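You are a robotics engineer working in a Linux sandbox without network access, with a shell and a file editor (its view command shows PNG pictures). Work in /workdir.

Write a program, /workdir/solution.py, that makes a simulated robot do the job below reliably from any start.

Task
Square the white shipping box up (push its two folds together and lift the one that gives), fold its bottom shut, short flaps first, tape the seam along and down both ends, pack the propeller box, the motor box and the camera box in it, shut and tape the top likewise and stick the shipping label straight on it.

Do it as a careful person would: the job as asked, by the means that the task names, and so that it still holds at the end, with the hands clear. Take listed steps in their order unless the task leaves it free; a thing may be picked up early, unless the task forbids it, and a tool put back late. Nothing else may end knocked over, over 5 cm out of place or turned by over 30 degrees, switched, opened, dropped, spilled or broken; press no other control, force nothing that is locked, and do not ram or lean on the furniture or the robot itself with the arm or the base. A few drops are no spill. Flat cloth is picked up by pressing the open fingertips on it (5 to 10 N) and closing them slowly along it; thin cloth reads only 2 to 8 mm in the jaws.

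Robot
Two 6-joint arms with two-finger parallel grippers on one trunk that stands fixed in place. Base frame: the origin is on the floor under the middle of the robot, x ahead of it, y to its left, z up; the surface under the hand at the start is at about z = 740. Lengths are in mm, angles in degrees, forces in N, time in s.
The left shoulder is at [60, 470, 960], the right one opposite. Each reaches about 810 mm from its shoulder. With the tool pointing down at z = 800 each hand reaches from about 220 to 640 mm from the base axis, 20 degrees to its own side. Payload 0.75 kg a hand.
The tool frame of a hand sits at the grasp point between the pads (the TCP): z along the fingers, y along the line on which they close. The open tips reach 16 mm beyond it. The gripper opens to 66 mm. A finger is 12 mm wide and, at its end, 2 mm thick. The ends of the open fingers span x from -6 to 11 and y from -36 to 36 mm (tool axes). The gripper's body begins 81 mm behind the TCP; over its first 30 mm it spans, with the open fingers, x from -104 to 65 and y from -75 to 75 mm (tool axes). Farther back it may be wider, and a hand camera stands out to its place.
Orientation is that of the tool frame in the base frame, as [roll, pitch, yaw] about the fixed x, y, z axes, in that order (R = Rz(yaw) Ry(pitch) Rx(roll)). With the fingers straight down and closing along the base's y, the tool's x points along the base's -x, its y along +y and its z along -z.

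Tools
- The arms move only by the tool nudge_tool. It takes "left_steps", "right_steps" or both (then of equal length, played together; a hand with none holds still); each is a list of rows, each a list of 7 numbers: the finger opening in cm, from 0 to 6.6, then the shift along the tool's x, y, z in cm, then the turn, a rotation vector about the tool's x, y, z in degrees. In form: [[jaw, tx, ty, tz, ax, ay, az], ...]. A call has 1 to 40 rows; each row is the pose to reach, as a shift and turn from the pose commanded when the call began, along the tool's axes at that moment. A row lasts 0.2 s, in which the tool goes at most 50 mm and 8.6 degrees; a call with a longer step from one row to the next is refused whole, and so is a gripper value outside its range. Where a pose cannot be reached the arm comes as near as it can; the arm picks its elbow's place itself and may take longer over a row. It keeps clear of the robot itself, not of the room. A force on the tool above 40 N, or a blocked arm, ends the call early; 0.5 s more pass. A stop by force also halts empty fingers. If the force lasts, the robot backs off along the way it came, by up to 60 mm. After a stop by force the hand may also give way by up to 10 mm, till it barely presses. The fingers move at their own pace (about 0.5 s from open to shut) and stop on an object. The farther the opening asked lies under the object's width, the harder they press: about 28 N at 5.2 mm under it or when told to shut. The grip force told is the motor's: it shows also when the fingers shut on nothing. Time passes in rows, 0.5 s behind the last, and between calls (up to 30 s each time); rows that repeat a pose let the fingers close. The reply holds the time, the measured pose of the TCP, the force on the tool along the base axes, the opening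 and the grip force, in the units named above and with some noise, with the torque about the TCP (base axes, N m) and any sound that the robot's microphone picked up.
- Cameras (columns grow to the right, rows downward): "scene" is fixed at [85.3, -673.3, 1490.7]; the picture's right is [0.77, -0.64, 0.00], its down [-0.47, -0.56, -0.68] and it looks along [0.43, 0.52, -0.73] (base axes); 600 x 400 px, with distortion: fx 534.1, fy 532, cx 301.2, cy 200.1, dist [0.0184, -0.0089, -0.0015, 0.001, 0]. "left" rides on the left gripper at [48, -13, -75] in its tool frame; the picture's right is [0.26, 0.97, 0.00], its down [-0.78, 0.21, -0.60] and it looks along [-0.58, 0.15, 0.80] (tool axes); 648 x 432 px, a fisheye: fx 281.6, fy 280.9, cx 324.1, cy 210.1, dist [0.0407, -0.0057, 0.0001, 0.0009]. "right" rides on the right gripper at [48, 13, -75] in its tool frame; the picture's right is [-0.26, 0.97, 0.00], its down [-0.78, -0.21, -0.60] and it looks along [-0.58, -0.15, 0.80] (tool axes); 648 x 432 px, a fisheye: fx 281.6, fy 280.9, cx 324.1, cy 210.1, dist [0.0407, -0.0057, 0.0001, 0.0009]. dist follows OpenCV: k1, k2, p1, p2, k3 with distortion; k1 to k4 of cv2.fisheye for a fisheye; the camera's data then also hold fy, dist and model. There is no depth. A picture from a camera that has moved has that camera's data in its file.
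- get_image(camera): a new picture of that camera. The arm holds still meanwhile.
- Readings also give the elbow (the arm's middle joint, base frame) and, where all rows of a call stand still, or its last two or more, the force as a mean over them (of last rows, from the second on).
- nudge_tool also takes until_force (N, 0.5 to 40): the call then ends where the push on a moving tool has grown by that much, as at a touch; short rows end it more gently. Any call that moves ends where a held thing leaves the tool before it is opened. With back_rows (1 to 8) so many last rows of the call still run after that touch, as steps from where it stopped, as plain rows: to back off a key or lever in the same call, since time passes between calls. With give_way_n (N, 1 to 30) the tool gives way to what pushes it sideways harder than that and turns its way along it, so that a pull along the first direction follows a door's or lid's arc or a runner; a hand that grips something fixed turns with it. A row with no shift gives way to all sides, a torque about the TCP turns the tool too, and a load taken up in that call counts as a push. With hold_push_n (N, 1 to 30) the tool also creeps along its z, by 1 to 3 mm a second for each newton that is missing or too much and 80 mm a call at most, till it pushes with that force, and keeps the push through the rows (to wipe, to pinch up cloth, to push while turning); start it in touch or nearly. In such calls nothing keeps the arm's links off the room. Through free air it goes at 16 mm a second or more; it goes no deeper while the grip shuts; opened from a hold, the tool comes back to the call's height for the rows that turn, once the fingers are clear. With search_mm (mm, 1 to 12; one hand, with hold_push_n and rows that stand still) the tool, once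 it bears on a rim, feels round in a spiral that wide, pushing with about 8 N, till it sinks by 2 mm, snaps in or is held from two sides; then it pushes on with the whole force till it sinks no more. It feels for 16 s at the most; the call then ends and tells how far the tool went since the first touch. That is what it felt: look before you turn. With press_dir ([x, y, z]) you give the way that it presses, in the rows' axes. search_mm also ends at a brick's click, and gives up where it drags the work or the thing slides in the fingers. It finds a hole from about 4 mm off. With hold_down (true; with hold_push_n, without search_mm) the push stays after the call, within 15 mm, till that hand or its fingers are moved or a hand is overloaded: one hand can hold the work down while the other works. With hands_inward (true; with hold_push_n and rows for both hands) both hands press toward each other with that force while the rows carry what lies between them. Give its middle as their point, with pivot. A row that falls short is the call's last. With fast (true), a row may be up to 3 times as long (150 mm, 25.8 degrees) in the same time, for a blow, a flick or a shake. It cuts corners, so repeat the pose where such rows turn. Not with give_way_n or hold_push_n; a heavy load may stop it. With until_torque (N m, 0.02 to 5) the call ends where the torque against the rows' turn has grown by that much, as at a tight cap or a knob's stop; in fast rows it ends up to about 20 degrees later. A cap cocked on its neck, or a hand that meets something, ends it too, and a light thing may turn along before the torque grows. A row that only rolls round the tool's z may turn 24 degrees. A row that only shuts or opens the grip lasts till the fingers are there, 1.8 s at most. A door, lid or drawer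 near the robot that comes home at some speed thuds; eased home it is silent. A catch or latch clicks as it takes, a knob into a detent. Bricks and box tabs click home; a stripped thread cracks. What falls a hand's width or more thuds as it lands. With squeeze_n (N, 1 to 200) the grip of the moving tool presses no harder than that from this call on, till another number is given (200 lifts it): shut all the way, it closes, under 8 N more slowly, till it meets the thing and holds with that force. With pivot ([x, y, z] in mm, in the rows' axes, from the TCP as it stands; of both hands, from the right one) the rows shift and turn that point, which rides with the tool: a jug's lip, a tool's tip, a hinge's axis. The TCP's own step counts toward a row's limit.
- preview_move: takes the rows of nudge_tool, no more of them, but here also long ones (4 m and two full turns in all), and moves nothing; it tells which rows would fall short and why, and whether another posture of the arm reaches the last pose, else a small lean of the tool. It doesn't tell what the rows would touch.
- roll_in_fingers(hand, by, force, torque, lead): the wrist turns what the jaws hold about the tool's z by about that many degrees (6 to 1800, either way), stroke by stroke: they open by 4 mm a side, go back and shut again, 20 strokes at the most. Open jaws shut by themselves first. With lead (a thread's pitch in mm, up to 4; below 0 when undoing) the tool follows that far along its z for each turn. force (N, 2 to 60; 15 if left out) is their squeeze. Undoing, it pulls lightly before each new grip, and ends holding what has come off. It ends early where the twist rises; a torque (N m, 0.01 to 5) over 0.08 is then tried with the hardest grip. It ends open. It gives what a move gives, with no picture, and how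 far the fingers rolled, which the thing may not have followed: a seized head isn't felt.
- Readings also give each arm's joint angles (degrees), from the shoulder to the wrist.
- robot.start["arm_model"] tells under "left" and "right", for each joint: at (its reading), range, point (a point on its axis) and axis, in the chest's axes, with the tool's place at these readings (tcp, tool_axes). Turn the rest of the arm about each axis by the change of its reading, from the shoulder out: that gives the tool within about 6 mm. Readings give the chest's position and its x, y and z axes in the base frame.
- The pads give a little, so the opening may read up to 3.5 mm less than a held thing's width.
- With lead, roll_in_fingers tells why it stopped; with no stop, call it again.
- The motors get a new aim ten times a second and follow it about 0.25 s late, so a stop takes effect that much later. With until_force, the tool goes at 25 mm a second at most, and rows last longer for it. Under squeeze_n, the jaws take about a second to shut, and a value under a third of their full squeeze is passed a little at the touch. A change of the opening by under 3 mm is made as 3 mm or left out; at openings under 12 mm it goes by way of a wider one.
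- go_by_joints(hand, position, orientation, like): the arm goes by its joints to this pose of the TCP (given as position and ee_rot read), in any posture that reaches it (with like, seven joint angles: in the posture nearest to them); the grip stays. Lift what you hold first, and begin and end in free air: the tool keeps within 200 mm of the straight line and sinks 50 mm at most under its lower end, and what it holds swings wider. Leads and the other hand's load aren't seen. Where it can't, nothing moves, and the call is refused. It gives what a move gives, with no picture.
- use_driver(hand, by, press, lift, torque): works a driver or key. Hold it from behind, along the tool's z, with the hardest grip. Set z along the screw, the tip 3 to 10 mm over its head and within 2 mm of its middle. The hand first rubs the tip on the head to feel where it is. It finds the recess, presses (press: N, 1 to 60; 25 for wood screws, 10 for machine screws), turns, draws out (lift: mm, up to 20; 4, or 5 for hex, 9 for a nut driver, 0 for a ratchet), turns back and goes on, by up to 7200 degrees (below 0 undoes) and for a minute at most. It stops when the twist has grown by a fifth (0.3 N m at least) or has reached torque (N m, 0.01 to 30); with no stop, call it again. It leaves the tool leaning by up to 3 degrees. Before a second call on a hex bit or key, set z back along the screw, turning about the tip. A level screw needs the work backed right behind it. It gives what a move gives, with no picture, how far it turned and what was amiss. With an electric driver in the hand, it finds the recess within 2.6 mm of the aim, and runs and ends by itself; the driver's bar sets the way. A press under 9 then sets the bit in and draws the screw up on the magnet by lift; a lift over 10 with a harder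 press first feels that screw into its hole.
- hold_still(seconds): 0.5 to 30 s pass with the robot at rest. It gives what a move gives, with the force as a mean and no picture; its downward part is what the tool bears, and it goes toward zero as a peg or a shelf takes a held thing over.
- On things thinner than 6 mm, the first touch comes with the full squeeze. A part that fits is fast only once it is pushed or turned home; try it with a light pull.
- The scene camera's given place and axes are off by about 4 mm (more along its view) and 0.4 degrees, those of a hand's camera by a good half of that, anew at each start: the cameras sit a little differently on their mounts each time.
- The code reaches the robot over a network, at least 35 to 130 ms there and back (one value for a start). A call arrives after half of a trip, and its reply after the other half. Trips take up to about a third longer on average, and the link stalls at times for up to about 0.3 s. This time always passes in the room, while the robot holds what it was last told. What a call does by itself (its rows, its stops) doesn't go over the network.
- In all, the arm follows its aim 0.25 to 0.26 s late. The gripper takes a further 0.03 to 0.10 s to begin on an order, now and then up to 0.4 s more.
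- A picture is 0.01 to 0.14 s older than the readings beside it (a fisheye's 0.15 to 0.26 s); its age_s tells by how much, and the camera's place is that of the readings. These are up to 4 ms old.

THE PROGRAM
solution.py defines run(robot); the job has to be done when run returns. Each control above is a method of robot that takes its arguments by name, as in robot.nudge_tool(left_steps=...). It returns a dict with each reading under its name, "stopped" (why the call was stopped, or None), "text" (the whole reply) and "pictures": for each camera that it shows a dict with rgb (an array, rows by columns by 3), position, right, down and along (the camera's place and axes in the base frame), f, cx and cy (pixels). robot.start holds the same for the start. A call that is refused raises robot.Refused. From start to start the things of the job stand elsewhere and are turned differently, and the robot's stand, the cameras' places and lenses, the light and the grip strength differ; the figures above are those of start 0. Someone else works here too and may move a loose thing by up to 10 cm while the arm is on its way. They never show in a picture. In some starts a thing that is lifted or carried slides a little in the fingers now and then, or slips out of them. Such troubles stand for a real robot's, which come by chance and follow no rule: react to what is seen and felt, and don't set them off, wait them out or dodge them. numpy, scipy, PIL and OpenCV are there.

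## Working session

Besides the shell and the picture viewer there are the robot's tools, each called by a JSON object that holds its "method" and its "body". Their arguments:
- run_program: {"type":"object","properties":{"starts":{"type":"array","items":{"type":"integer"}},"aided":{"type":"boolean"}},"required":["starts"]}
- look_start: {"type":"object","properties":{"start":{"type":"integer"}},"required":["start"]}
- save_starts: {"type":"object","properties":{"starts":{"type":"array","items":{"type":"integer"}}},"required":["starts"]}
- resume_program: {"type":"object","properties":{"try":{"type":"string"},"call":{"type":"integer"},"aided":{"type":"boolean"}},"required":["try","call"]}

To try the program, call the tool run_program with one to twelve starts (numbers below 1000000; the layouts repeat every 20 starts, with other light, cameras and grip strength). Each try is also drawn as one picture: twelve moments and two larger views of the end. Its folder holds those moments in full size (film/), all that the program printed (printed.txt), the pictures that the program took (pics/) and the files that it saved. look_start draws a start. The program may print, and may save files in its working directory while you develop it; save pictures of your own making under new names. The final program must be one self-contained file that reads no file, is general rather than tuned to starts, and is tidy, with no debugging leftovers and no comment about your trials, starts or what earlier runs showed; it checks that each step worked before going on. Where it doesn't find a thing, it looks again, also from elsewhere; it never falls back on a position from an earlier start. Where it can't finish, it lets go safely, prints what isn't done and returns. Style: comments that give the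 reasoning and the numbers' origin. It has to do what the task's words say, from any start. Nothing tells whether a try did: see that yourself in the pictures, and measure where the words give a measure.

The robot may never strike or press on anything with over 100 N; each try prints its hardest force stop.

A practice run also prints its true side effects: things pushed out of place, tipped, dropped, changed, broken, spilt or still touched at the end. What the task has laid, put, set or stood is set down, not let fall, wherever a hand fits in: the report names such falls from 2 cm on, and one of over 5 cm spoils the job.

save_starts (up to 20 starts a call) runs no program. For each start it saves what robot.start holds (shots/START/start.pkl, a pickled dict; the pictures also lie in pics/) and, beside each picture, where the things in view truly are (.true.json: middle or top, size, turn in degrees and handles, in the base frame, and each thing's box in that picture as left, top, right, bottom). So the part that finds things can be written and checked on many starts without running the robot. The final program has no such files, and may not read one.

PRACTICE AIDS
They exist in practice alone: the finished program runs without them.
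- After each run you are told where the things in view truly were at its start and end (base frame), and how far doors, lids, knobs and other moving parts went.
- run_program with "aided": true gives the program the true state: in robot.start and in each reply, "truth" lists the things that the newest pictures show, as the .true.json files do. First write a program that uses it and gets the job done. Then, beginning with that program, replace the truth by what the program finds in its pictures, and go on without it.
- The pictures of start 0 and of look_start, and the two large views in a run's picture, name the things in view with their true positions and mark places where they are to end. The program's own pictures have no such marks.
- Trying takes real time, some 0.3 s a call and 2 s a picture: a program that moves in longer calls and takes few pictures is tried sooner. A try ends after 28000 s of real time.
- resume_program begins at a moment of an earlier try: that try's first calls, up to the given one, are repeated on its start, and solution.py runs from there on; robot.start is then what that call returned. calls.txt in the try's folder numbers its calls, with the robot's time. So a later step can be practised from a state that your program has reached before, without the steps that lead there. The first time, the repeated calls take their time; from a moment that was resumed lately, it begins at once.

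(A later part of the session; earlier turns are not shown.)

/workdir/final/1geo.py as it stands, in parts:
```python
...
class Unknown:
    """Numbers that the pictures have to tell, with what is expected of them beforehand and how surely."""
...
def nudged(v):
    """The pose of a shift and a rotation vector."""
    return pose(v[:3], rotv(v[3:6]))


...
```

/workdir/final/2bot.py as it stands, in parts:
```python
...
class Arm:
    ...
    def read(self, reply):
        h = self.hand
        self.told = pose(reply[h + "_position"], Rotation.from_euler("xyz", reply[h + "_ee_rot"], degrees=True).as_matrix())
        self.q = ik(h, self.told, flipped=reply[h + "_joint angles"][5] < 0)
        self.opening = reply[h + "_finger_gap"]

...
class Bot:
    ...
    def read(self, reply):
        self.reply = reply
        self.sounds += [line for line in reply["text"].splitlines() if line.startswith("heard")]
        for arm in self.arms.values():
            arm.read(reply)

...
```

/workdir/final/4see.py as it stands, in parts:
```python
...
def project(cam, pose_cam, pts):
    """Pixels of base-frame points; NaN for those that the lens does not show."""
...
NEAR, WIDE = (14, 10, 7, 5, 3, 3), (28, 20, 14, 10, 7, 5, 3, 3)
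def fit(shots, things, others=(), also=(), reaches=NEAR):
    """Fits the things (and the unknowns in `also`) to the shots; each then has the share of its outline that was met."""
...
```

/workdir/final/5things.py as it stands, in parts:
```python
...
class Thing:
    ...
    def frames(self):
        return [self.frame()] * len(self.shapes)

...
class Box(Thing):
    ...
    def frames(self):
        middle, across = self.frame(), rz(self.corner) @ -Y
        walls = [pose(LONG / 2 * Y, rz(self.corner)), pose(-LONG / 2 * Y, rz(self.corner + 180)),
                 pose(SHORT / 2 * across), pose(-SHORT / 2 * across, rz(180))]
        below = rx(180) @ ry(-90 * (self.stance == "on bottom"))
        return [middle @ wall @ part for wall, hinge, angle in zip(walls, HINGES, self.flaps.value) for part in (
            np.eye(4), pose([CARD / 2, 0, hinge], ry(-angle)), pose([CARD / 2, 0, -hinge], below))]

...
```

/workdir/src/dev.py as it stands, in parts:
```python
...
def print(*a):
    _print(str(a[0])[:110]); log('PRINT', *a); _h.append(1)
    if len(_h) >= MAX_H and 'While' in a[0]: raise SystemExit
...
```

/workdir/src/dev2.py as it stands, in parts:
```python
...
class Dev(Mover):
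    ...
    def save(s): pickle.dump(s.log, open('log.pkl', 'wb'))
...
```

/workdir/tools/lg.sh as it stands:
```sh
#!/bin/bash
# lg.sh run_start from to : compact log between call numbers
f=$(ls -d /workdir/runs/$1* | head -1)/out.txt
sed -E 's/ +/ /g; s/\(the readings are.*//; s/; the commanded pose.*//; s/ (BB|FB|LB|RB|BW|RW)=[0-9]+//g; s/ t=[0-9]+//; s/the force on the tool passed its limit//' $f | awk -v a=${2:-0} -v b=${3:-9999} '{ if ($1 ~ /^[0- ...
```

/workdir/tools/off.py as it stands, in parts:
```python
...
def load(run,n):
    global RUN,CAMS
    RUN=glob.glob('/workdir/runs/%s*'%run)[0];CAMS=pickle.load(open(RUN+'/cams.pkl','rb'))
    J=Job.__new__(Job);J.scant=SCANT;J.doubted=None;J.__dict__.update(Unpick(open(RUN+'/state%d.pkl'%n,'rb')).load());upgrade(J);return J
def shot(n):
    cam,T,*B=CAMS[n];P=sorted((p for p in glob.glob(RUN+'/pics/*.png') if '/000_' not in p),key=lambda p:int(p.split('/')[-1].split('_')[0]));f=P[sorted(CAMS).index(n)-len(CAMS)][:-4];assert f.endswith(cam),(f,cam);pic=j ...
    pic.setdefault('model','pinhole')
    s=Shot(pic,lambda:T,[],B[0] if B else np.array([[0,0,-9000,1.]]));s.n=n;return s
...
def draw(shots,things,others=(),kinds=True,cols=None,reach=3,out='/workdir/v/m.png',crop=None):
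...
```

```bash
cd /workdir && W=150 tools/lg.sh 116_start48 | grep -v "^STEP\|heard\|share\|^ tape #" | awk '$1>=400 || $1+0==0' | sed -n 1,200p | grep -v "^ survey" | tail -n +8 | cut -c1-135 | head -70; sed -n 540,562p runs/116_start50/calls.txt | tr '\n' ';'; grep -h " hold [pmc]" runs/11[46]*/out.txt runs/103*/out.txt | cut -c1-170
```

```text
 468 look on bottom [360.6 -18.1 47.7 92.7] fl [0. 2. 3. 3.] met 0.78 | off [-1.4 -0.2 0.2] yaw 138.0 tilt 90 LW=87
 468 flare shippi room 32 ((12, 12),)
 486 look on bottom [361.2 -18.7 47.4 92.6] fl [ 0. 1. -31. -31.] met 0.80 | off [-1.2 -0.4 0.2] yaw 137.0 tilt 90 BT=-31 FT=-33 LW=87
 486 pick propel room 13 ()
 502 stow shippi room 22 ()
 523 look on bottom [361.2 -18.8 47.5 92.7] fl [ 1. 2. -31. -31.] met 0.78 | off [-1.1 -0.7 0.2] yaw 137.0 tilt 90 BT=-31 FT=-33 LW=87
 523 pick motor room 18 ()
 533 stow shippi room 20 ()
 534 hold motor box [268.8 378.7 835. ] -0.4 met 0.79 | off [-2.2 0.7 0. ] yaw -90.0 tilt 0 moved [-0.2 -1.1 -0.5] [-32.8 1. -83.8]
 554 look on bottom [361.2 -18.9 47.4 92.6] fl [ 1. 2. -31. -31.] met 0.77 | off [-1.1 -0.7 0.2] yaw 137.0 tilt 90 BT=-31 FT=-33 LW=87
 554 pick camera room 31 ()
 569 stow shippi room 40 ()
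 588 look on bottom [361.4 -18.7 47.4 92.8] fl [ 1. 2. -31. -32.] met 0.78 | off [-0.8 -0.6 0.2] yaw 137.0 tilt 90 BT=-31 FT=-33 LW=87
 588 carry shippi room 21 ((0, 20),) [469.6 -49.8 47.7 92.8]
 607 look on bottom [468.8 -49.6 47.6 92.6] fl [ 3. 1. -31. -31.] met 0.72 | off [-1.4 -0.4 0.2] yaw 137.0 tilt 90 BT=-31 FT=-33 LW=87
 607 crease shippi room 15 ((2, 22),)
 626 look on bottom [469.6 -51.4 47.1 92.5] fl [ 86. 86. -31. -31.] met 0.76 | off [-2.1 -0.8 0.2] yaw 137.0 tilt 90 BT=-31 FT=-33 LT=8
 626 fold shippi room 15 ((35, 35),)
 646 look on bottom [480.8 -39.7 46.2 90.9] fl [86. 86. 47. 40.] met 0.78 | off [-1.5 0.1 0.2] yaw 136.0 tilt 90 BT=47 FT=41 LT=87 LW=8
 646 shove shippi room 14 (90, 40, -45) [481.1 -57.8 51.8 90.9]
 670 look on bottom [499.5 -79. 44. 91. ] fl [86. 86. 47. 39.] met 0.75 | off [-1.7 -0.3 0.2] yaw 134.0 tilt 90 BT=47 FT=40 LT=87 LW=89
 670 shove shippi room 5 (90, 40, -45) [476.7 -52.5 51.6 91. ]
 691 look on bottom [493.8 -75.8 44.1 91.1] fl [86. 86. 47. 39.] met 0.79 | off [-1.3 -0.3 -0.8] yaw 134.0 tilt 90 BT=46 FT=40 LT=87 LW
 691 shove shippi room 7 (90, 40, -45) [472.3 -55. 50.6 91.1]
 714 look on bottom [491. -78. 43.9 90.9] fl [86. 86. 47. 40.] met 0.78 | off [-1.5 -0.1 -0.8] yaw 134.0 tilt 90 BT=46 FT=40 LT=87 LW=8
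 714 pick tape g room 18 ()
 728 tape shippi room -31 (66, 25)
 tape room -31
PRINT While trying to tape the top: no room to tape the shipping box.
 728 put tape g room 15 ()
 742 look on bottom [490.7 -77.9 43.9 91. ] fl [86. 86. 47. 40.] met 0.76 | off [-1.7 -0.1 -0.8] yaw 134.0 tilt 90 BT=46 FT=40 LT=87 LW
 742 shove shippi room 7 (90, 40, -45) [474.7 -60.2 51.4 91. ]
 762 look on bottom [490.2 -84.9 42.5 91. ] fl [86. 87. 46. 40.] met 0.76 | off [-1.5 0.3 -0.8] yaw 133.0 tilt 90 BT=46 FT=40 LT=87 LW=
 762 shove shippi room 4 (90, 40, -45) [475.6 -56.4 51.1 91. ]
 shove room 4
 784 look on bottom [492.7 -80.9 43.8 91. ] fl [86. 87. 46. 40.] met 0.78 | off [-1.8 0. -0.8] yaw 134.0 tilt 90 BT=46 FT=40 LT=87 LW=8
 784 shove shippi room 6 (90, 40, -45) [477. -60. 50.6 91. ]
 805 look on bottom [479.6 -57.5 49.4 91. ] fl [86. 87. 47. 39.] met 0.73 | off [-1.2 -0.6 -0.8] yaw 139.0 tilt 90 BT=46 FT=40 LT=87 LW
 805 pick tape g room 19 ()
 817 tape shippi room 10 (66, 25)
 862 put tape g room 17 ()
 880 look on bottom [480.8 -58.2 49.2 91. ] fl [90. 90. 90. 90.] met 0.71 | off [-1.4 -0.1 0.2] yaw 139.0 tilt 90 BT=90 FT=90 LT=90 LW=
 890 shove shippi room 16 (90, 40, -45) [453.8 -58.2 40.2 91. ]
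 914 look on bottom [460.4 -76.6 40.2 91.1] fl [90. 90. 91. 90.] met 0.79 | off [-1.3 -0.3 0.2] yaw 130.0 tilt 90 BT=90 FT=90 LT=90 LW=
 914 peel label room 40 ()
 926 stick shippi room 24 (-30,)
 977 look on bottom [459.8 -75.2 40.2 91.1] fl [90. 90. 90. 90.] met 0.77 | off [-1.9 0.1 -0.8] yaw 130.0 tilt 90 BT=90 FT=90 LT=90 LW=
 977 pick tape g room 72 ()
 987 put tape g room 83 ()
 988 hold tape gun [ 413.3 -609.2 838.3] 13.1 met 0.64 | off [-0.7 -1.2 -3.7] yaw 13.0 tilt 2 moved [ 0.2 0. -3. ] [ 0. -5.6 0. ]
 1003 look tape gun [ 416.2 -506.7 769. ] 23.5 met 0.66 | off [-0.8 1.3 0. ] yaw 22.0 tilt 0
PRINT The box is packed, taped and labelled.
END 1005 cpu=207
540 957.3 s get_image;541 964.8 s nudge_tool;542 969.0 s nudge_tool;543 975.2 s nudge_tool;544 975.3 s get_image;545 975.4 s get_image;546 975.5 s get_image;547 976.5 s nudge_tool;548 977.3 s nudge_tool;549 978.2 s nudge_tool;550 979.0 s nudge_tool;551 979.8 s nudge_tool;552 981.6 s nudge_tool;553 983.1 s nudge_tool;554 988.1 s nudge_tool;555 995.0 s nudge_tool;556 999.2 s nudge_tool;557 1001.2 s nudge_tool;558 1002.6 s nudge_tool;559 1004.5 s nudge_tool;560 1011.7 s nudge_tool;561 1015.3 s nudge_tool;562 1016.9 s nudge_tool;   189 hold motor box  [ 268.  -135.7  760.5] -4.9 met 0.85 | off [ 0.  -0.7 -0.5] yaw -95.0 tilt 0 moved [-6.2  0.  -1.7] [0.  0.3 0. ]
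   534 hold motor box  [268.8 378.7 835. ] -0.4 met 0.79 | off [-2.2  0.7  0. ] yaw -90.0 tilt 0 moved [-0.2 -1.1 -0.5] [-32.8   1.  -83.8]
   464 hold propeller box  [347.2 323.1 827.8] 0.6 met 0.80 | off [-4.8  1.1 -3.2] yaw 0.0 tilt 1 moved [ 65.3   0.  -29. ] [ -68.    -0.  -166.7]
   161 hold propeller box  [401.4 112.9 749.6] -1.0 met 0.82 | off [ 2.4 -2.1 -5.4] yaw -1.0 tilt 0 moved [ 2.6  0.  -6. ] [0.  0.6 0. ]
   165 hold propeller box  [376.8 379.4 829.1] -0.1 met 0.73 | off [10.8 -1.6 -9.9] yaw 0.0 tilt 0 moved [ 8.4  0.  -1.5] [ 0.  -2.7  0. ]
   472 hold propeller box  [361.7 378.4 748. ] 0.1 met 0.82 | off [ 3.7 -2.6 -7. ] yaw 0.0 tilt 0 moved [ 6.3  0.  -9.3] [0.  0.3 0. ]
   474 hold propeller box  [364.  379.2 825. ] -0.1 met 0.81 | off [ 6.  -1.8 -8. ] yaw -1.0 tilt 0 moved [  8.    0.  -10.6] [ 0.  -0.2  0. ]
   499 hold motor box  [460.6 286.6 754.5] -22.1 met 0.74 | off [-0.4 -2.4 -5.5] yaw -112.0 tilt 0 moved [ 2.   0.  -6.9] [0. 2. 0.]
   501 hold motor box  [459.8 285.1 830.3] -22.3 met 0.82 | off [-0.2 -1.9 -6.7] yaw -112.0 tilt 0 moved [ 2.7  0.  -7.4] [0.  0.9 0. ]
   531 hold camera box  [368.6 236.1 830.4] 74.2 met 0.82 | off [ 1.6 -0.9 -4.6] yaw 74.0 tilt 0 moved [ 0.6  0.  -5. ] [ 0.  -0.2  0. ]
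   419 hold propeller box [266.  319.2 827.3] -0.8 met 0.67 | off [-6.  -0.8 -1.7] yaw 0.0 tilt 0 moved [ 66.6   1.2 -28.6] [ 66.8   0.4 167. ]
   449 hold motor box [368.3  29.2 941.7] 48.5 met 0.83 | off [-2.7  1.2 -0.3] yaw 49.0 tilt 4 moved [-1.6 -0.1 -6.2] [-0.3 -1.3 -0. ]
   98 hold camera box [297.1 177.3 756.4] 3.2 met 0.45 | off [ 4.1  7.3 -0.6] yaw -177.0 tilt 0 moved [0. 0. 0.] [0. 0. 0.]
   419 hold propeller box [299.8 388.  752.9] 27.2 met 0.76 | off [ 0.8  7.  -2.1] yaw 26.0 tilt 0 moved [ 2.7  0.4 -5.4] [ 0.4 -0.9  0.3]
   421 hold propeller box [295.9 388.3 825.1] 27.5 met 0.79 | off [-0.1  7.3 -2.9] yaw 27.0 tilt 0 moved [ 2.1  0.5 -4.9] [ 0.4 -0.5  0.1]
   504 hold propeller box [317.8  -2.7 925.9] -133.7 met 0.79 | off [-1.2 -2.7 -1.1] yaw -133.0 tilt 11 moved [-1.5 -0.  -0.4] [ 0.5  6.7 -0.9]
```

```bash
cd /workdir && for s in 48 49 50 51; do head -1 runs/116_start$s/out.txt; done; W=140 tools/lg.sh 116_start51 0 260 | grep "look\|hold"; rm -f v/m.png; cat > /tmp/o8.py <<'E'
exec(open('/workdir/tools/off.py').read())
J=load('116_start51',459)
print([ (n,c[0]) for n,c in CAMS.items() if 460<n<500])
print([s.value for s in J.seats.values()], [a.errors.value for a in J.arms.values()])
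ns=[n for n,c in CAMS.items() if 460<n<475 and c[0]=='left']
S=[shot(n) for n in ns[:2]]
draw(S,[J.wares[0]],reach=8)
E
python3 /tmp/o8.py
```

```text
  survey 0.86 0.85 0.81 0.85 0.69 0.76 [ 493.6 -126.3  -32.4    2.4] [-1.4 -0.4  0.5  4.2  0.1 -0.2] [ 0.7  0.   0.4 -1.9 -0.1  3.2]
  survey 0.92 0.83 0.79 0.81 0.71 0.76 [ 366.4 -141.3    6.     2.5] [-1.  -0.4 -0.4  3.9  1.1  3.3] [ 0.9 -0.   0.4 -3.1 -2.7 -1.4]
  survey 0.89 0.78 0.54 0.81 0.51 0.78 [ 378.2 -182.9   -0.4    2.4] [ 1.6 -0.5  0.4 -5.2 -1.4 -1.6] [-0.1 -0.1  0.4 -0.6  1.   2.6]
  survey 0.81 0.78 0.67 0.85 0.42 0.77 [383.2 -74.3  -2.7   2.7] [ 0.4 -0.3  0.4 -1.8 -2.2 -2.2] [-1.   0.1 -0.1  2.2  1.6  1.3]
 66 hold tape gun [ 438.9 -621.2 834.8] 9.8 met 0.58 | off [ -3.1 -2.2 -10.2] yaw 10.0 tilt 1 moved [-0.2 0. -3.9] [ 0. -5.7 0. ]
 126 look tape gun [ 438.5 -617. 769. ] 13.7 met 0.40 | off [-2.5 1. 0. ] yaw 12.0 tilt 0
 147 look lying [383. -74.2 -2.6 2.9] fl [0. 0. 0. 0.] met 0.86 | off [-1. -0.2 -0.2] yaw -92.0 tilt 0
 152 look propeller box [397.4 114.7 755. ] -1.2 met 0.75 | off [-1.6 1.7 0. ] yaw -1.0 tilt 0
 161 hold propeller box [401.4 112.9 749.6] -1.0 met 0.82 | off [ 2.4 -2.1 -5.4] yaw -1.0 tilt 0 moved [ 2.6 0. -6. ] [0. 0.6 0. ]
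 165 hold propeller box [376.8 379.4 829.1] -0.1 met 0.73 | off [10.8 -1.6 -9.9] yaw 0.0 tilt 0 moved [ 8.4 0. -1.5] [ 0. -2.7 0. ]
 187 look lying [408.6 -69.9 -2.5 3.1] fl [0. 0. 0. 0.] met 0.89 | off [-1.4 -0.9 -0.2] yaw -92.0 tilt 0
 205 look lying [413. -61.4 -2.4 35.7] fl [0. 0. 0. 0.] met 0.74 | off [-0. 0.6 -0.2] yaw -92.0 tilt 0 LW=34
 221 look on flaps [ 326.2 -100.6 10.1 46.9] fl [-1. -1. 0. 1.] met 0.56 | off [-0.4 1. -0.5] yaw -79.0 tilt 90 LW=47
 242 look on flaps [ 328.6 -100.4 10.5 89.2] fl [-0. -2. 0. 1.] met 0.50 | off [-1. 1.6 -0.5] yaw -79.0 tilt 90 LW=89
[(463, 'left'), (464, 'scene'), (472, 'left'), (474, 'left'), (476, 'left'), (477, 'scene'), (478, 'left'), (483, 'left'), (487, 'scene'), (488, 'left'), (489, 'right'), (492, 'left'), (493, 'scene'), (499, 'left')]
[array([ 0.5,  1.9,  5.4, -0.1,  0.5,  0.1]), array([ 1.3,  0.3, -3.5, -0.5,  0.1,  0.1]), array([ 1.4,  0.8,  4.4,  0.1, -0.1, -0.1])] [array([ 0.4, -0.3,  0.4, -1.8, -2.2, -2.2, -3. ,  1.2, -4.3, -0.4,  0.3]), array([-1. ,  0.1, -0.1,  2.2,  1.6,  1.3,  2.2, -1.4, -0.5,  0.2,  0.1])]
```

View /workdir/v/m.png

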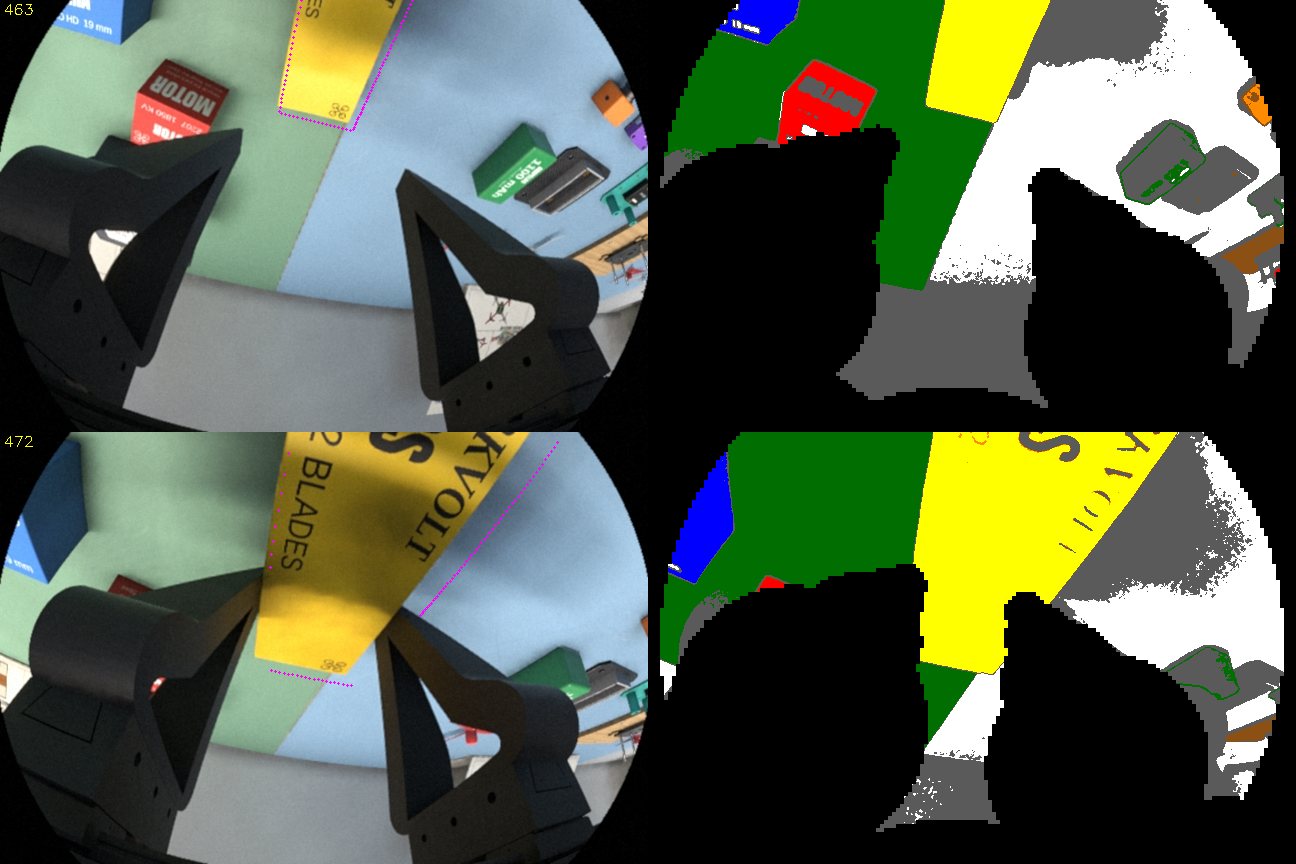

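```bash
cd /workdir && sed -n 1,310p final/4see.py
```

```text
# ---------------------------------------------------------------------------------------------------------------
# Seeing. Things are convex solids of known size and colour. Their outlines are matched to the edges in the
# pictures, and one least-squares fit places the things and the cameras (and so corrects the arms' readings).

MAT, WHITE, YELLOW, RED, BLUE, ORANGE, OTHER, UNSEEN, BROWN = range(9)
TAPE = ORANGE, YELLOW, BROWN    # in the shade it is paler, and in the mat's green light less red


def project(cam, pose_cam, pts):
    """Pixels of base-frame points; NaN for those that the lens does not show."""
    p = apply(inv(pose_cam), np.atleast_2d(pts))
    k = cam["dist"]
    if cam["model"] == "fisheye":
        r = np.maximum(np.hypot(p[:, 0], p[:, 1]), 1e-9)
        t = np.arctan2(r, p[:, 2])
        t2 = t * t
        s = t * (1 + t2 * (k[0] + t2 * (k[1] + t2 * (k[2] + t2 * k[3])))) / r
        x, y = p[:, 0] * s, p[:, 1] * s
    else:
        z = np.maximum(p[:, 2], 1.0)
        a, b = np.clip(p[:, 0] / z, -1.5, 1.5), np.clip(p[:, 1] / z, -1.5, 1.5)
        r2 = a * a + b * b
        s = 1 + r2 * (k[0] + r2 * (k[1] + r2 * k[4]))
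        x = a * s + 2 * k[2] * a * b + k[3] * (r2 + 2 * a * a)
        y = b * s + k[2] * (r2 + 2 * b * b) + 2 * k[3] * a * b
    return np.column_stack([cam["f"] * x + cam["cx"], cam["fy"] * y + cam["cy"]])


def rays(cam, pose_cam, px):
    px = np.asarray(px, float).reshape(-1, 1, 2)
    K = np.array([[cam["f"], 0, cam["cx"]], [0, cam["fy"], cam["cy"]], [0, 0, 1]])
    undistort = cv2.fisheye.undistortPoints if cam["model"] == "fisheye" else cv2.undistortPoints
    n = undistort(px, K, np.asarray(cam["dist"], float)).reshape(-1, 2)
    d = np.column_stack([n, np.ones(len(n))])
    return d / np.linalg.norm(d, axis=1, keepdims=True) @ pose_cam[:3, :3].T


def told_pose(cam):
    R = np.column_stack([cam["right"], cam["down"], cam["along"]])
    u, _, vt = np.linalg.svd(R)
    return pose(cam["position"], u @ vt)


def colours(rgb):
    """Colour class of each pixel. Logarithms of channel ratios do not change with brightness."""
    level = np.log(cv2.GaussianBlur(rgb, (0, 0), 0.8).astype(np.float32) + 4)
    green = level[..., 1]
    r, b = level[..., 0] - green, level[..., 2] - green
    mat = (r + b < -0.25) & (r + b > -0.7) & (np.abs(r - b + 0.13) < 0.33)
    lit = green > 3.5
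    shade = np.median(green[mat & lit]) if (mat & lit).sum() > 3000 else 4.7
    kinds = {MAT: mat & lit,
             WHITE: (np.abs(r + b) < 0.2) & (np.abs(r - b) < 0.33) & (green > shade - 0.1),
             YELLOW: (b < -0.5) & (r < -0.27 * b) & (r > -0.2),
             ORANGE: (b < -0.47) & (r > -0.27 * b) & (r < -0.9 * b),
             RED: (r > 0.35) & (b > -0.4 * r) & (b < 0.3),
             BLUE: (b - r > 0.6) & (b > 0.22),
             BROWN: (r - b > 0.42) & (r > 0) & lit}
    return np.select(list(kinds.values()), list(kinds), OTHER).astype(np.uint8)


class Shot:
    """A picture, and the camera's pose as a function of the unknowns. `balls` cover the robot."""

    def __init__(self, picture, carrier, unknowns, balls):
        self.lens, self.rgb, self.carrier = picture, picture["rgb"], carrier
        self.play = Unknown([0.7] * 3 + [0.12] * 3)
        self.unknowns = [*unknowns, self.play]
        height, width = self.rgb.shape[:2]
        coarse = np.mgrid[2:height:4, 2:width:4][::-1].transpose(1, 2, 0)
        T = self.frames()[0]
        sight = self.sight = rays(picture, T, coarse)
        balls = balls[np.linalg.norm(balls[:, :3] - T[:3, 3], axis=1) > balls[:, 3] + 12]
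        to_ball = balls[:, :3] - T[:3, 3]
        distance = np.linalg.norm(to_ball, axis=1)
        cover = np.cos(np.arcsin(balls[:, 3] / distance) + np.radians(1.5))
        hidden = (sight @ (to_ball.T / distance) > cover).any(axis=1)
        # The fisheyes are black beyond some 63 degrees from their axis.
        hidden |= sight @ T[:3, 2] < np.cos(np.radians(61))
        self.kind = colours(self.rgb)
        self.kind[cv2.resize(hidden.reshape(coarse.shape[:2]).astype(np.uint8), (width, height), interpolation=cv2.INTER_NEAREST) > 0] = UNSEEN

    def frames(self):
        return [self.carrier() @ nudged(self.play.value)]

    def pixels(self, points):
        return project(self.lens, self.frames()[0], points)

    def kind_at(self, px):
        px = np.clip(px, -9, 9999).astype(np.float32)
        return cv2.remap(self.kind, px[..., 0], px[..., 1], cv2.INTER_NEAREST, borderValue=UNSEEN)

    def covered_by(self, things):
        """Which of the sight lines, one to every fourth pixel each way, meet the things."""
        eye = self.frames()[0][:3, 3]
        cones = [outline(apply(T, cuboid(2 * half)), eye)[1] for thing in things for T, half in thing.blocks()]
        return np.any([within(normals, self.sight) for normals in cones], axis=0)


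def outline(corners, eye):
    """The silhouette of a convex solid: its corners from the eye, and outward normals of the planes through its sides."""
    sight = corners - eye
    middle = sight.mean(axis=0)
    flat = sight @ axes_zx(middle, [0.3, 0.9, 0.1])
    flat = 1000 * flat[:, :2] / np.maximum(flat[:, 2:], 5)
    ring = sight[cv2.convexHull(flat.astype(np.float32), returnPoints=False).ravel()]
    normals = np.cross(ring, np.roll(ring, -1, axis=0))
    normals /= np.maximum(np.linalg.norm(normals, axis=1, keepdims=True), 1e-9)
    return ring, normals * -np.sign(normals @ middle)[:, None]


def within(normals, sight):
    return (sight @ normals.T < 0).all(axis=1)


def border(inside, outside):
    """Where along lines of half-pixel steps the one kind lies 2.5 to 4 pixels before and the other as far after."""
    return inside[:, :-16] & inside[:, 3:-13] & outside[:, 16:] & outside[:, 13:-3]


def edge_matches(shot, things, others, reach):
    """Samples the things' outlines and seeks each sample's edge up to `reach` pixels along its normal.

    Gives per thing: the solid's number, the point, its normal, and how far out the edge was seen (pixels; NaN if not).
    """
    T, f = shot.frames()[0], shot.lens["f"]
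    eye = T[:3, 3]
    cones = [(thing, k, colour, *outline(corners, eye)) for thing in [*things, *others] for k, (corners, colour) in enumerate(thing.solids())]
    found = {}
    for thing in things:
        parts = []
        for owner, k, colour, ring, normals in cones:
            if owner is thing:
                side = np.roll(ring, -1, axis=0) - ring
                ends = np.cumsum(np.linalg.norm(np.cross(ring, side), axis=1) / (ring ** 2).sum(axis=1) * f)
                along = np.interp(np.arange(2.0, ends[-1], 4.0), np.r_[0, ends], np.arange(len(ends) + 1))
                i = along.astype(int)
                parts.append(np.column_stack([ring[i] + (along - i)[:, None] * side[i], normals[i], np.tile([k, colour], (len(i), 1))]))
        sight, normal, (solid, colour) = (lambda a: (a[:, :3], a[:, 3:6], a[:, 6:].T.astype(int)))(np.vstack(parts))
        pixel = np.linalg.norm(sight, axis=1, keepdims=True) / f
        free = sight @ T[:3, 2] > 0.3 * f * pixel[:, 0]
        for out in (0.3, 4 + reach / 2):
            for cone in cones:
                free &= ~within(cone[4], sight + out * pixel * normal)
        px = project(shot.lens, T, eye + sight)
        free &= shot.kind_at(px[None])[0] != UNSEEN if len(px) else free
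        if free.sum() < 3:
            continue
        sight, normal, solid, colour, pixel, px = (a[free] for a in (sight, normal, solid, colour, pixel, px))
        across = project(shot.lens, T, eye + sight + pixel * normal) - px
        steps = np.arange(-reach - 4, reach + 4.1, 0.5)
        line = (px[:, None] + across[:, None] * steps[:, None]).astype(np.float32)
        kind = shot.kind_at(line)
        own = kind == colour[:, None]
        edge = border(own, ~own & (kind != UNSEEN))
        # In the shade, white card has no colour of its own but stands out against the mat; so does the gun's hub against its roll.
        for shaded, around in (WHITE, MAT), (BLUE, TAPE):
            edge |= border(own | (kind == OTHER), np.isin(kind, around)) & (colour[:, None] == shaded)
        rgb = cv2.remap(shot.rgb, line[..., 0], line[..., 1], cv2.INTER_LINEAR).astype(np.float32)
        change = np.linalg.norm(rgb[:, 10:-6] - rgb[:, 6:-10], axis=2)
        steps = steps[8:-8]
        score = change * edge * np.exp(-(steps / reach) ** 2)
        rows, j = np.arange(len(px)), np.clip(score.argmax(axis=1), 1, len(steps) - 2)
        before, peak, after = (change[rows, j + d] for d in (-1, 0, 1))
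        offset = steps[j] + 0.5 * np.clip(0.5 * (before - after) / np.minimum(before - 2 * peak + after, -1e-3), -1, 1)
        good = (score.max(axis=1) > 8) & (peak >= np.maximum(before, after) - 2)
        found[thing] = (solid, eye + sight, normal, np.where(good, offset, np.nan))
    return found


def twists(owner, columns, size):
    """How the owner's frames shift and turn (about the origin) with each of the free unknowns."""
    back = np.array([inv(T) for T in owner.frames()])
    out = np.zeros((len(back), 6, size))
    for unknown in owner.unknowns:
        for k, column in enumerate(columns.get(unknown, ())):
            unknown.value[k] += 1e-3
            D = (np.array(owner.frames()) @ back - np.eye(4)) / 1e-3
            unknown.value[k] -= 1e-3
            out[:, :, column] = np.column_stack([D[:, :3, 3], D[:, 2, 1], D[:, 0, 2], D[:, 1, 0]])
    return out


def adjust(matches, free, scatter):
    """One robust Gauss-Newton step on the `free` unknowns. `matches` holds what edge_matches gave for each shot."""
    ends = np.cumsum([len(u.value) for u in free])
    columns = {u: range(end - len(u.value), end) for u, end in zip(free, ends)}
    moves = {thing: twists(thing, columns, ends[-1]) for thing in {t for found in matches.values() for t in found}}
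    J, offsets = [np.zeros((0, ends[-1]))], [np.zeros(0)]
    for shot, found in matches.items():
        eye, camera = shot.frames()[0][:3, 3], twists(shot, columns, ends[-1])
        for thing, match in found.items():
            solid, point, normal, offset = (a[np.isfinite(match[3])] for a in match)
            slope = normal * shot.lens["f"] / np.linalg.norm(point - eye, axis=1, keepdims=True)
            J.append(np.einsum("ni,nik->nk", np.hstack([slope, np.cross(point, slope)]), (moves[thing] - camera)[solid]))
            offsets.append(offset)
    J, offsets = np.vstack(J), np.concatenate(offsets)
    firm = np.concatenate([u.spread for u in free]) ** -2.0
    pull = firm * np.concatenate([u.expected - u.value for u in free])
    step = np.zeros(ends[-1])
    for soft in scatter * vec(4, 2, 1.4, 1, 1):
        weight = 1 / (soft ** 2 + (offsets - J @ step) ** 2) / 3
        normal_matrix = J.T @ (weight[:, None] * J) + np.diag(firm)
        step = np.linalg.solve(normal_matrix, J.T @ (weight * offsets) + pull)
    doubt = np.sqrt(np.diag(np.linalg.inv(normal_matrix)))
    for u in free:
        u.value += step[columns[u]]
        u.doubt = doubt[columns[u]]


# How far (pixels) the edges are sought in each round of a fit.
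NEAR, WIDE = (14, 10, 7, 5, 3, 3), (28, 20, 14, 10, 7, 5, 3, 3)


def fit(shots, things, others=(), also=(), reaches=NEAR):
    """Fits the things (and the unknowns in `also`) to the shots; each then has the share of its outline that was met."""
    free = [u for thing in things for u in thing.unknowns] + [shot.play for shot in shots] + list(also)
    for reach in reaches:
        matches = {shot: edge_matches(shot, things, others, reach) for shot in shots}
        adjust(matches, free, max(0.5, reach / 7))
    for thing in things:
        offsets = np.concatenate([found[thing][3] for found in matches.values() if thing in found] + [np.full(10, np.nan)])
        thing.met = np.mean(np.abs(np.nan_to_num(offsets, nan=9)) < 1.5)


def seek(shots, thing, cell=4.0):
    """Copies of the thing, where its cross-sections have its colour in all shots and their surroundings have not.

    End for end a thing may look much the same, so each third of a full turn has its own copy.
    """
    turns, solids = thing.turns, thing.at(0, 0, 0).solids()
    rim = int(max(np.linalg.norm(corners[:, :2], axis=1).max() for corners, _ in solids) / cell) + 7
    xs, ys = (np.arange(low - rim * cell, high + rim * cell, cell) for low, high in thing.region)
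    scores = np.zeros((len(turns), len(xs), len(ys)), np.float32)
    for z, colour in thing.levels:
        grid = np.stack([*np.meshgrid(xs, ys, indexing="ij"), np.full(scores.shape[1:], z)], axis=2).reshape(-1, 3)
        votes, voters = np.full(scores.shape[1:], 0.1, np.float32), np.full(scores.shape[1:], 0.3, np.float32)
        for shot in shots:
            kind = shot.kind_at(shot.pixels(grid).reshape(len(xs), len(ys), 2))
            votes += (kind == colour) | (kind == OTHER) & thing.shaded
            voters += kind != UNSEEN
        # Closing fills in the lettering.
        cover, section = cv2.morphologyEx(votes / voters, cv2.MORPH_CLOSE, np.ones((7, 7), np.uint8)), []
        for corners in (corners for corners, c in solids if c == colour):
            height = corners[:, 2] - z
            section += [p for p, h in zip(corners, height) if abs(h) < 7]
            section += [a + (b - a) * ha / (ha - hb) for a, ha in zip(corners, height) for b, hb in zip(corners, height) if ha < 0 < hb]
        for k, turn in enumerate(turns):
            ring = cv2.convexHull(np.round(16 * ((np.array(section) @ rz(turn).T)[:, 1::-1] / cell + rim)).astype(np.int32))
            body = cv2.fillConvexPoly(np.zeros((2 * rim + 1,) * 2, np.uint8), ring, 1, shift=4)
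            around = cv2.dilate(body, np.ones((9, 9), np.uint8)) - body
            inner = body - cv2.erode(body, np.ones((13, 13), np.uint8))
            scores[k] += cv2.filter2D(cover ** 2, -1, inner / inner.sum() - around / around.sum())
    count = max(1, round(np.ptp(turns) / 120))
    for sector, score in zip(np.array_split(turns, count), np.array_split(scores[:, rim:-rim, rim:-rim], count)):
        k, i, j = np.unravel_index(score.argmax(), score.shape)
        yield thing.at(xs[i + rim], ys[j + rim], sector[k])


def blobs(shot, thing):
    """Sight lines (camera axes) to patches on the mat that have the thing's colour and about its size."""
    (corners, colour), T = thing.shapes[0], shot.frames()[0]
    patch = cv2.morphologyEx((shot.kind == colour).astype(np.uint8), cv2.MORPH_CLOSE, np.ones((5, 5), np.uint8))
    found = []
    for contour in cv2.findContours(patch, cv2.RETR_EXTERNAL, cv2.CHAIN_APPROX_SIMPLE)[0]:
        moments = cv2.moments(cv2.convexHull(contour))
        if moments["m00"] < 100:
            continue
        px = vec(moments["m10"], moments["m01"]) / moments["m00"]
        sight = rays(shot.lens, T, px)[0]
        distance = (thing.height - T[2, 3]) / min(sight[2], -0.05)
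        ring = contour[:, 0] - px
        around = shot.kind_at((px + ring * (1 + 5 / np.linalg.norm(ring + 1e-3, axis=1, keepdims=True)))[None])
        area = moments["m00"] * (distance / shot.lens["f"]) ** 2 / np.prod(np.ptp(corners, axis=0)[:2])
        if np.mean(around == MAT) > 0.6 and 0.5 < area < 2.5 and distance < 1100:
            found.append((sight @ T[:3, :3], T[:3, 3] + distance * sight))
    return found


def rough_fit(shots, goods, unknowns):
    """A first correction of the readings, which may be 8 degrees off, from the middles of the coloured boxes."""
    seen = {(shot, thing): blobs(shot, thing) for shot in shots for thing in goods}
    for thing in goods:
        spots = np.array([spot[:2] for shot in shots for _, spot in seen[shot, thing]]).reshape(-1, 2)
        spots = spots[(np.abs(spots - [400, 150]) < [300, 350]).all(axis=1)]
        if len(spots):
            support = np.exp(-np.linalg.norm(spots[:, None] - spots, axis=2) ** 2 / 60 ** 2).sum(axis=1)
            thing.where.expect([*spots[support.argmax()], 0])
    for gate in (80, 50, 30, 20, 12):
        matches = {shot: {} for shot in shots}
        for (shot, thing), patches in seen.items():
            T, middle = shot.frames()[0], thing.frame()[:3, 3]
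            axes = axes_zx(middle - T[:3, 3], T[:3, 0])
            for sight, _ in patches:
                offset = shot.lens["f"] * (T[:3, :3] @ sight) @ axes[:, :2]
                if np.linalg.norm(offset) < gate:
                    matches[shot][thing] = (np.zeros(2, int), np.array([middle, middle]), axes[:, :2].T, offset)
        adjust(matches, [thing.where for thing in goods] + unknowns, gate / 10)


def share(shots, points, colour, outward=None):
    """The share of the points that have this colour (or one of these) in some shot, among those that any shot shows.

    Points on a face with the normal `outward` count only in the shots that face it.
    """
    facing = [shot for shot in shots if outward is None or unit(shot.frames()[0][:3, 3] - points.mean(axis=0)) @ outward > 0.3]
    kinds = np.array([shot.kind_at(shot.pixels(points)[None])[0] for shot in facing] + [np.full(len(points), UNSEEN)])
    return np.isin(kinds, colour).any(axis=0).sum() / max((kinds != UNSEEN).any(axis=0).sum(), 1)
```

```bash
cd /workdir && cat > /tmp/o8.py <<'E'
exec(open('/workdir/tools/off.py').read())
J=load('116_start51',459)
for w,t in zip(J.wares,[(358,383,0),(461,289,-112),(367,239,75)]): print(w.where.value); w.where=Unknown([.4,.4,.4],t)
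def corr(n,things,others=()):
    s=shot(n); s.play=Unknown([15]*3+[3]*3); s.unknowns=[s.play]
    fit([s],things,others,reaches=WIDE); T0=CAMS[n][1]; T=s.frames()[0]
    print(n,CAMS[n][0],'at',T0[:3,3],'true-believed',T[:3,3]-T0[:3,3],'cam axes',s.play.value.round(2),'doubt',s.play.doubt.round(1),[round(t.met,2) for t in things])
for n in (463,472): corr(n,J.wares)
J=load('116_start51',126)
for w,t in zip(J.wares,[(470,111,-1),(461,289,-112),(367,239,75)]): print(w.where.value); w.where=Unknown([.4,.4,.4],t)
J.box.where=Unknown([.4,.4,.4,.2],(384,-74,-2.5,2))
for n in [n for n in CAMS if n<51]: corr(n,J.wares+[J.box])
E
python3 /tmp/o8.py | cut -c1-200
```

```text
[357.7 383.4   0.2]
[461.4 287.  -21.5]
[367.2 237.4  74.6]
463 left at [319.6 373.  895.9] true-believed [0.1 0.2 7.6] cam axes [-0.5  6.5 -3.9  0.1  0.7  0.4] doubt [0.9 1.1 0.9 0.4 0.3 0.2] [np.float64(0.88), np.float64(0.74), np.float64(0.36)]
472 left at [314.3 367.8 820.3] true-believed [-2.   0.3  7.2] cam axes [ 0.1  5.2 -5.4  0.1  1.8 -0.2] doubt [0.6 0.6 0.7 0.3 0.2 0.2] [np.float64(0.81), np.float64(0.23), np.float64(0.63)]
[470.4 109.8  -1.7]
[461.4 287.  -21.5]
[367.2 237.4  74.6]
6 left at [ 280.1  288.8 1126.5] true-believed [-0.8 -7.7  2.6] cam axes [-7.  -1.6 -3.9 -0.8 -0.2 -3.7] doubt [4.7 6.4 2.3 0.8 0.7 0.3] [np.float64(0.0), np.float64(0.66), np.float64(0.45), np.float6
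8 left at [ 322.1  117.7 1127.3] true-believed [-0.3 -2.5  6.1] cam axes [-2.3  2.9 -5.5  0.8 -0.4 -3.4] doubt [1.4 3.5 1.5 0.5 0.2 0.1] [np.float64(0.84), np.float64(0.62), np.float64(0.57), np.float
10 left at [ 409.6  237.  1048.6] true-believed [ 1.4  7.1 -6.1] cam axes [-0.8  9.3 -1.1  0.5 -1.3 -3.5] doubt [1.7 1.9 1.4 0.2 0.2 0.3] [np.float64(0.38), np.float64(0.0), np.float64(0.36), np.float
12 left at [ 457.1  206.8 1078.3] true-believed [ 0.6 10.3 -0.3] cam axes [-4.3  8.1 -4.7  2.8  1.2 -3.1] doubt [2.3 1.6 0.8 0.2 0.3 0.3] [np.float64(0.0), np.float64(0.0), np.float64(0.16), np.float6
14 left at [ 334.2    7.3 1015.3] true-believed [-2.6 -6.8  4.9] cam axes [-1.2 -2.7 -8.3  1.5  0.8 -3.2] doubt [2.5 1.7 0.6 0.3 0.4 0.2] [np.float64(0.76), np.float64(0.72), np.float64(0.68), np.floa
16 left at [266.5  64.5 982.5] true-believed [-8.1 -2.6 -0.4] cam axes [-8.1 -0.2 -2.6 -2.5  0.6 -3.4] doubt [1.2 1.2 0.6 0.2 0.2 0.2] [np.float64(0.8), np.float64(0.55), np.float64(0.0), np.float64(0
18 left at [ 402.7  109.2 1020.1] true-believed [-1.9  0.7  0.8] cam axes [-1.7 -1.1 -0.8 -3.9  1.2 -2.4] doubt [1.8 1.5 0.5 0.2 0.3 0.3] [np.float64(0.43), np.float64(0.0), np.float64(0.0), np.float6
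20 left at [ 252.2  -86.4 1012.5] true-believed [ 0.8 -2.8 -2.5] cam axes [ 3.7 -0.4  1.  -1.9  3.  -0.5] doubt [1.  1.8 0.9 0.3 0.2 0.1] [np.float64(0.72), np.float64(0.0), np.float64(0.46), np.float
22 left at [ 124.6 -101.6 1070. ] true-believed [-4.3  0.3  2.2] cam axes [ 2.2  0.8 -4.2 -0.3  4.1 -1.9] doubt [1.6 2.2 0.6 0.2 0.2 0.1] [np.float64(0.48), np.float64(0.0), np.float64(0.5), np.float6
24 left at [ 178.6   83.6 1060.8] true-believed [-2.8  2.6 -2.3] cam axes [-1.2  4.2  1.  -2.7  3.2 -1.9] doubt [1.3 1.5 1.3 0.2 0.2 0.2] [np.float64(0.67), np.float64(0.0), np.float64(0.0), np.float6
26 left at [273.7 222.2 974.8] true-believed [ 2.   6.9 -1.4] cam axes [-0.4 -4.3 -5.8 -2.4  4.3 -2.1] doubt [2.3 1.6 1.2 0.2 0.4 0.2] [np.float64(0.0), np.float64(0.0), np.float64(0.0), np.float64(0.
29 right at [ 333.7 -487.7 1125.4] true-believed [-5.5  3.   7.4] cam axes [ 1.  -2.8 -9.2 -0.1  0.6  2.3] doubt [2.6 6.9 7.3 0.9 0.6 0.5] [np.float64(0.0), np.float64(0.0), np.float64(0.0), np.float6
31 right at [ 322.1 -187.7 1136.7] true-believed [ 3.8 -6.4 -0.5] cam axes [-5.2  4.   3.5  2.6 -0.7  1.9] doubt [1.7 2.5 1.4 0.3 0.2 0.2] [np.float64(0.66), np.float64(0.54), np.float64(0.33), np.flo
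33 right at [ 203.1 -485.7 1046.6] true-believed [ 9.2 -0.7 -1.3] cam axes [-2.4  7.2  5.3 -0.6  1.6  3.1] doubt [1.5 2.7 1.  0.3 0.2 0.2] [np.float64(0.5), np.float64(0.0), np.float64(0.29), np.float
35 right at [ 361.2 -500.8 1023.5] true-believed [-0.  -7.1 -5.1] cam axes [ 8.7  0.9  0.6  2.  -4.   1.1] doubt [1.  2.2 0.9 0.3 0.1 0.2] [np.float64(0.77), np.float64(0.61), np.float64(0.45), np.flo
37 right at [ 433.3 -370.6 1018.1] true-believed [ 2.4 -7.5 -0.4] cam axes [ 3.1  6.1 -3.9  3.6 -1.3  0.6] doubt [1.7 1.2 0.8 0.1 0.2 0.1] [np.float64(0.77), np.float64(0.07), np.float64(0.47), np.flo
39 right at [ 347.1   91.7 1012.4] true-believed [ 6.  -9.9 -1.2] cam axes [ 6.2  8.3  5.2  0.1 -3.   0.3] doubt [1.3 1.  0.6 0.1 0.2 0.2] [np.float64(0.76), np.float64(0.0), np.float64(0.0), np.float
41 right at [ 246.5 -127.9  967.8] true-believed [ 7.1 -2.  -1.1] cam axes [-6.3  1.1  3.8  1.6 -1.9  3.2] doubt [2.3 1.2 0.7 0.2 0.3 0.2] [np.float64(0.82), np.float64(0.4), np.float64(0.0), np.float
43 right at [ 227.7 -328.7  997.2] true-believed [ 5.2 -7.8 -6.2] cam axes [  3.5 -10.7  -0.8   1.9  -1.6   3.5] doubt [1.3 1.1 0.5 0.1 0.1 0.1] [np.float64(0.78), np.float64(0.58), np.float64(0.52), 
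45 right at [ 369.1 -221.8 1017.2] true-believed [ 1.3 -5.2 -2.6] cam axes [-3.1 -4.6  2.  -0.5  1.7  2.6] doubt [1.7 1.1 0.6 0.2 0.2 0.4] [np.float64(0.0), np.float64(0.0), np.float64(0.0), np.float6
47 right at [350.8 -18.8 995.3] true-believed [  3.4 -16.2  -4.1] cam axes [ 7.2 -6.9 13.8 -2.8 -0.4  1.2] doubt [2.4 1.7 1.5 0.4 0.4 0.3] [np.float64(0.0), np.float64(0.0), np.float64(0.0), np.float6
49 right at [ 135.7  -19.4 1016.4] true-believed [ 14.2 -13.6  -2.3] cam axes [12.6 -1.3 15.3 -2.8 -0.3  2.8] doubt [1.5 1.  0.6 0.2 0.2 0.1] [np.float64(0.69), np.float64(0.0), np.float64(0.19), np.f
```

```bash
cd /workdir && rm -f v/m.png; cat > /tmp/o9.py <<'E'
exec(open('/workdir/tools/off.py').read())
rows=[]
for run in ['116_start48','116_start49','116_start50','116_start51','115_start47','103_start45']:
    d=glob.glob('/workdir/runs/%s'%run)[0]
    n=min(int(f.split('state')[-1][:-4]) for f in glob.glob(d+'/state*.pkl')); J=load(run,n)
    print(run,J.seats['left'].value,J.seats['right'].value,J.arms['left'].errors.value[6:],J.arms['right'].errors.value[6:])
    im=np.array(Image.open(d+'/pics/000_left.png').convert('RGB')); pic=json.load(open(d+'/pics/000_left.json'))
    T=J.mounts['left']@nudged(J.seats['left'].value)
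    P=np.array([(x,s*y,16) for s in (1,-1) for x in (-2,9) for y in (33,35)])
    px=project(pic,T,P); K=6; cr=[]
    for (x0,y0) in ((205,105),(370,145)):
        c=cv2.resize(np.clip(im[y0:y0+40,x0:x0+60].astype(float)*1.3,0,255).astype(np.uint8),None,fx=K,fy=K,interpolation=cv2.INTER_CUBIC)
        for p in px: cv2.circle(c,(int((p[0]-x0+.5)*K),int((p[1]-y0+.5)*K)),2,(255,0,255),-1)
        cr.append(c)
    rows.append(np.hstack(cr))
Image.fromarray(np.vstack([np.hstack(rows[k:k+2]) for k in (0,2,4)])).save('v/m.png')
E
python3 /tmp/o9.py
```

```text
116_start48 [-0.   1.8 -1.3  0.   0.1  0. ] [-2.2  1.2 -3.4 -0.1 -0.2 -0.1] [ 1.6 -1.3  0.3  0.3  0.3] [ 1.3 -0.1 -0.6  0.  -0.1]
116_start49 [-2.9  0.3 -2.1  0.3  0.2  0.2] [-1.3  0.   1.2  0.1 -0.  -0. ] [-0.1 -3.9 -1.9  0.2  0.7] [-5.2  3.2 -0.6 -0.1  0. ]
116_start50 [-0.9 -2.9 -0.1  0.   0.   0. ] [ 0.1 -1.2 -1.1 -0.1  0.1  0.1] [-3.4  1.3  0.6 -0.1  0.5] [ 0.8 -2.   0.1  0.1  0.2]
116_start51 [ 1.3  0.3 -3.5 -0.5  0.1  0.1] [ 1.4  0.8  4.4  0.1 -0.1 -0.1] [-3.   1.2 -4.3 -0.4  0.3] [ 2.2 -1.4 -0.5  0.2  0.1]
115_start47 [-0.1 -0.5  4.   0.1 -0.1 -0.1] [-0.8  2.   3.1 -0.3 -0.1 -0.1] [-1.1  0.6 -0.  -0.   0.3] [-1.6  0.9 -0.7  0.1 -0.2]
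103_start45 [ 2.3  3.6 -6.1 -0.1  0.2  0.1] [-0.4  0.9 -4.   0.2 -0.  -0. ] [5.1 0.9 0.2 0.1 0.1] [-2.5  3.4 -0.3  0.1 -0.1]
```

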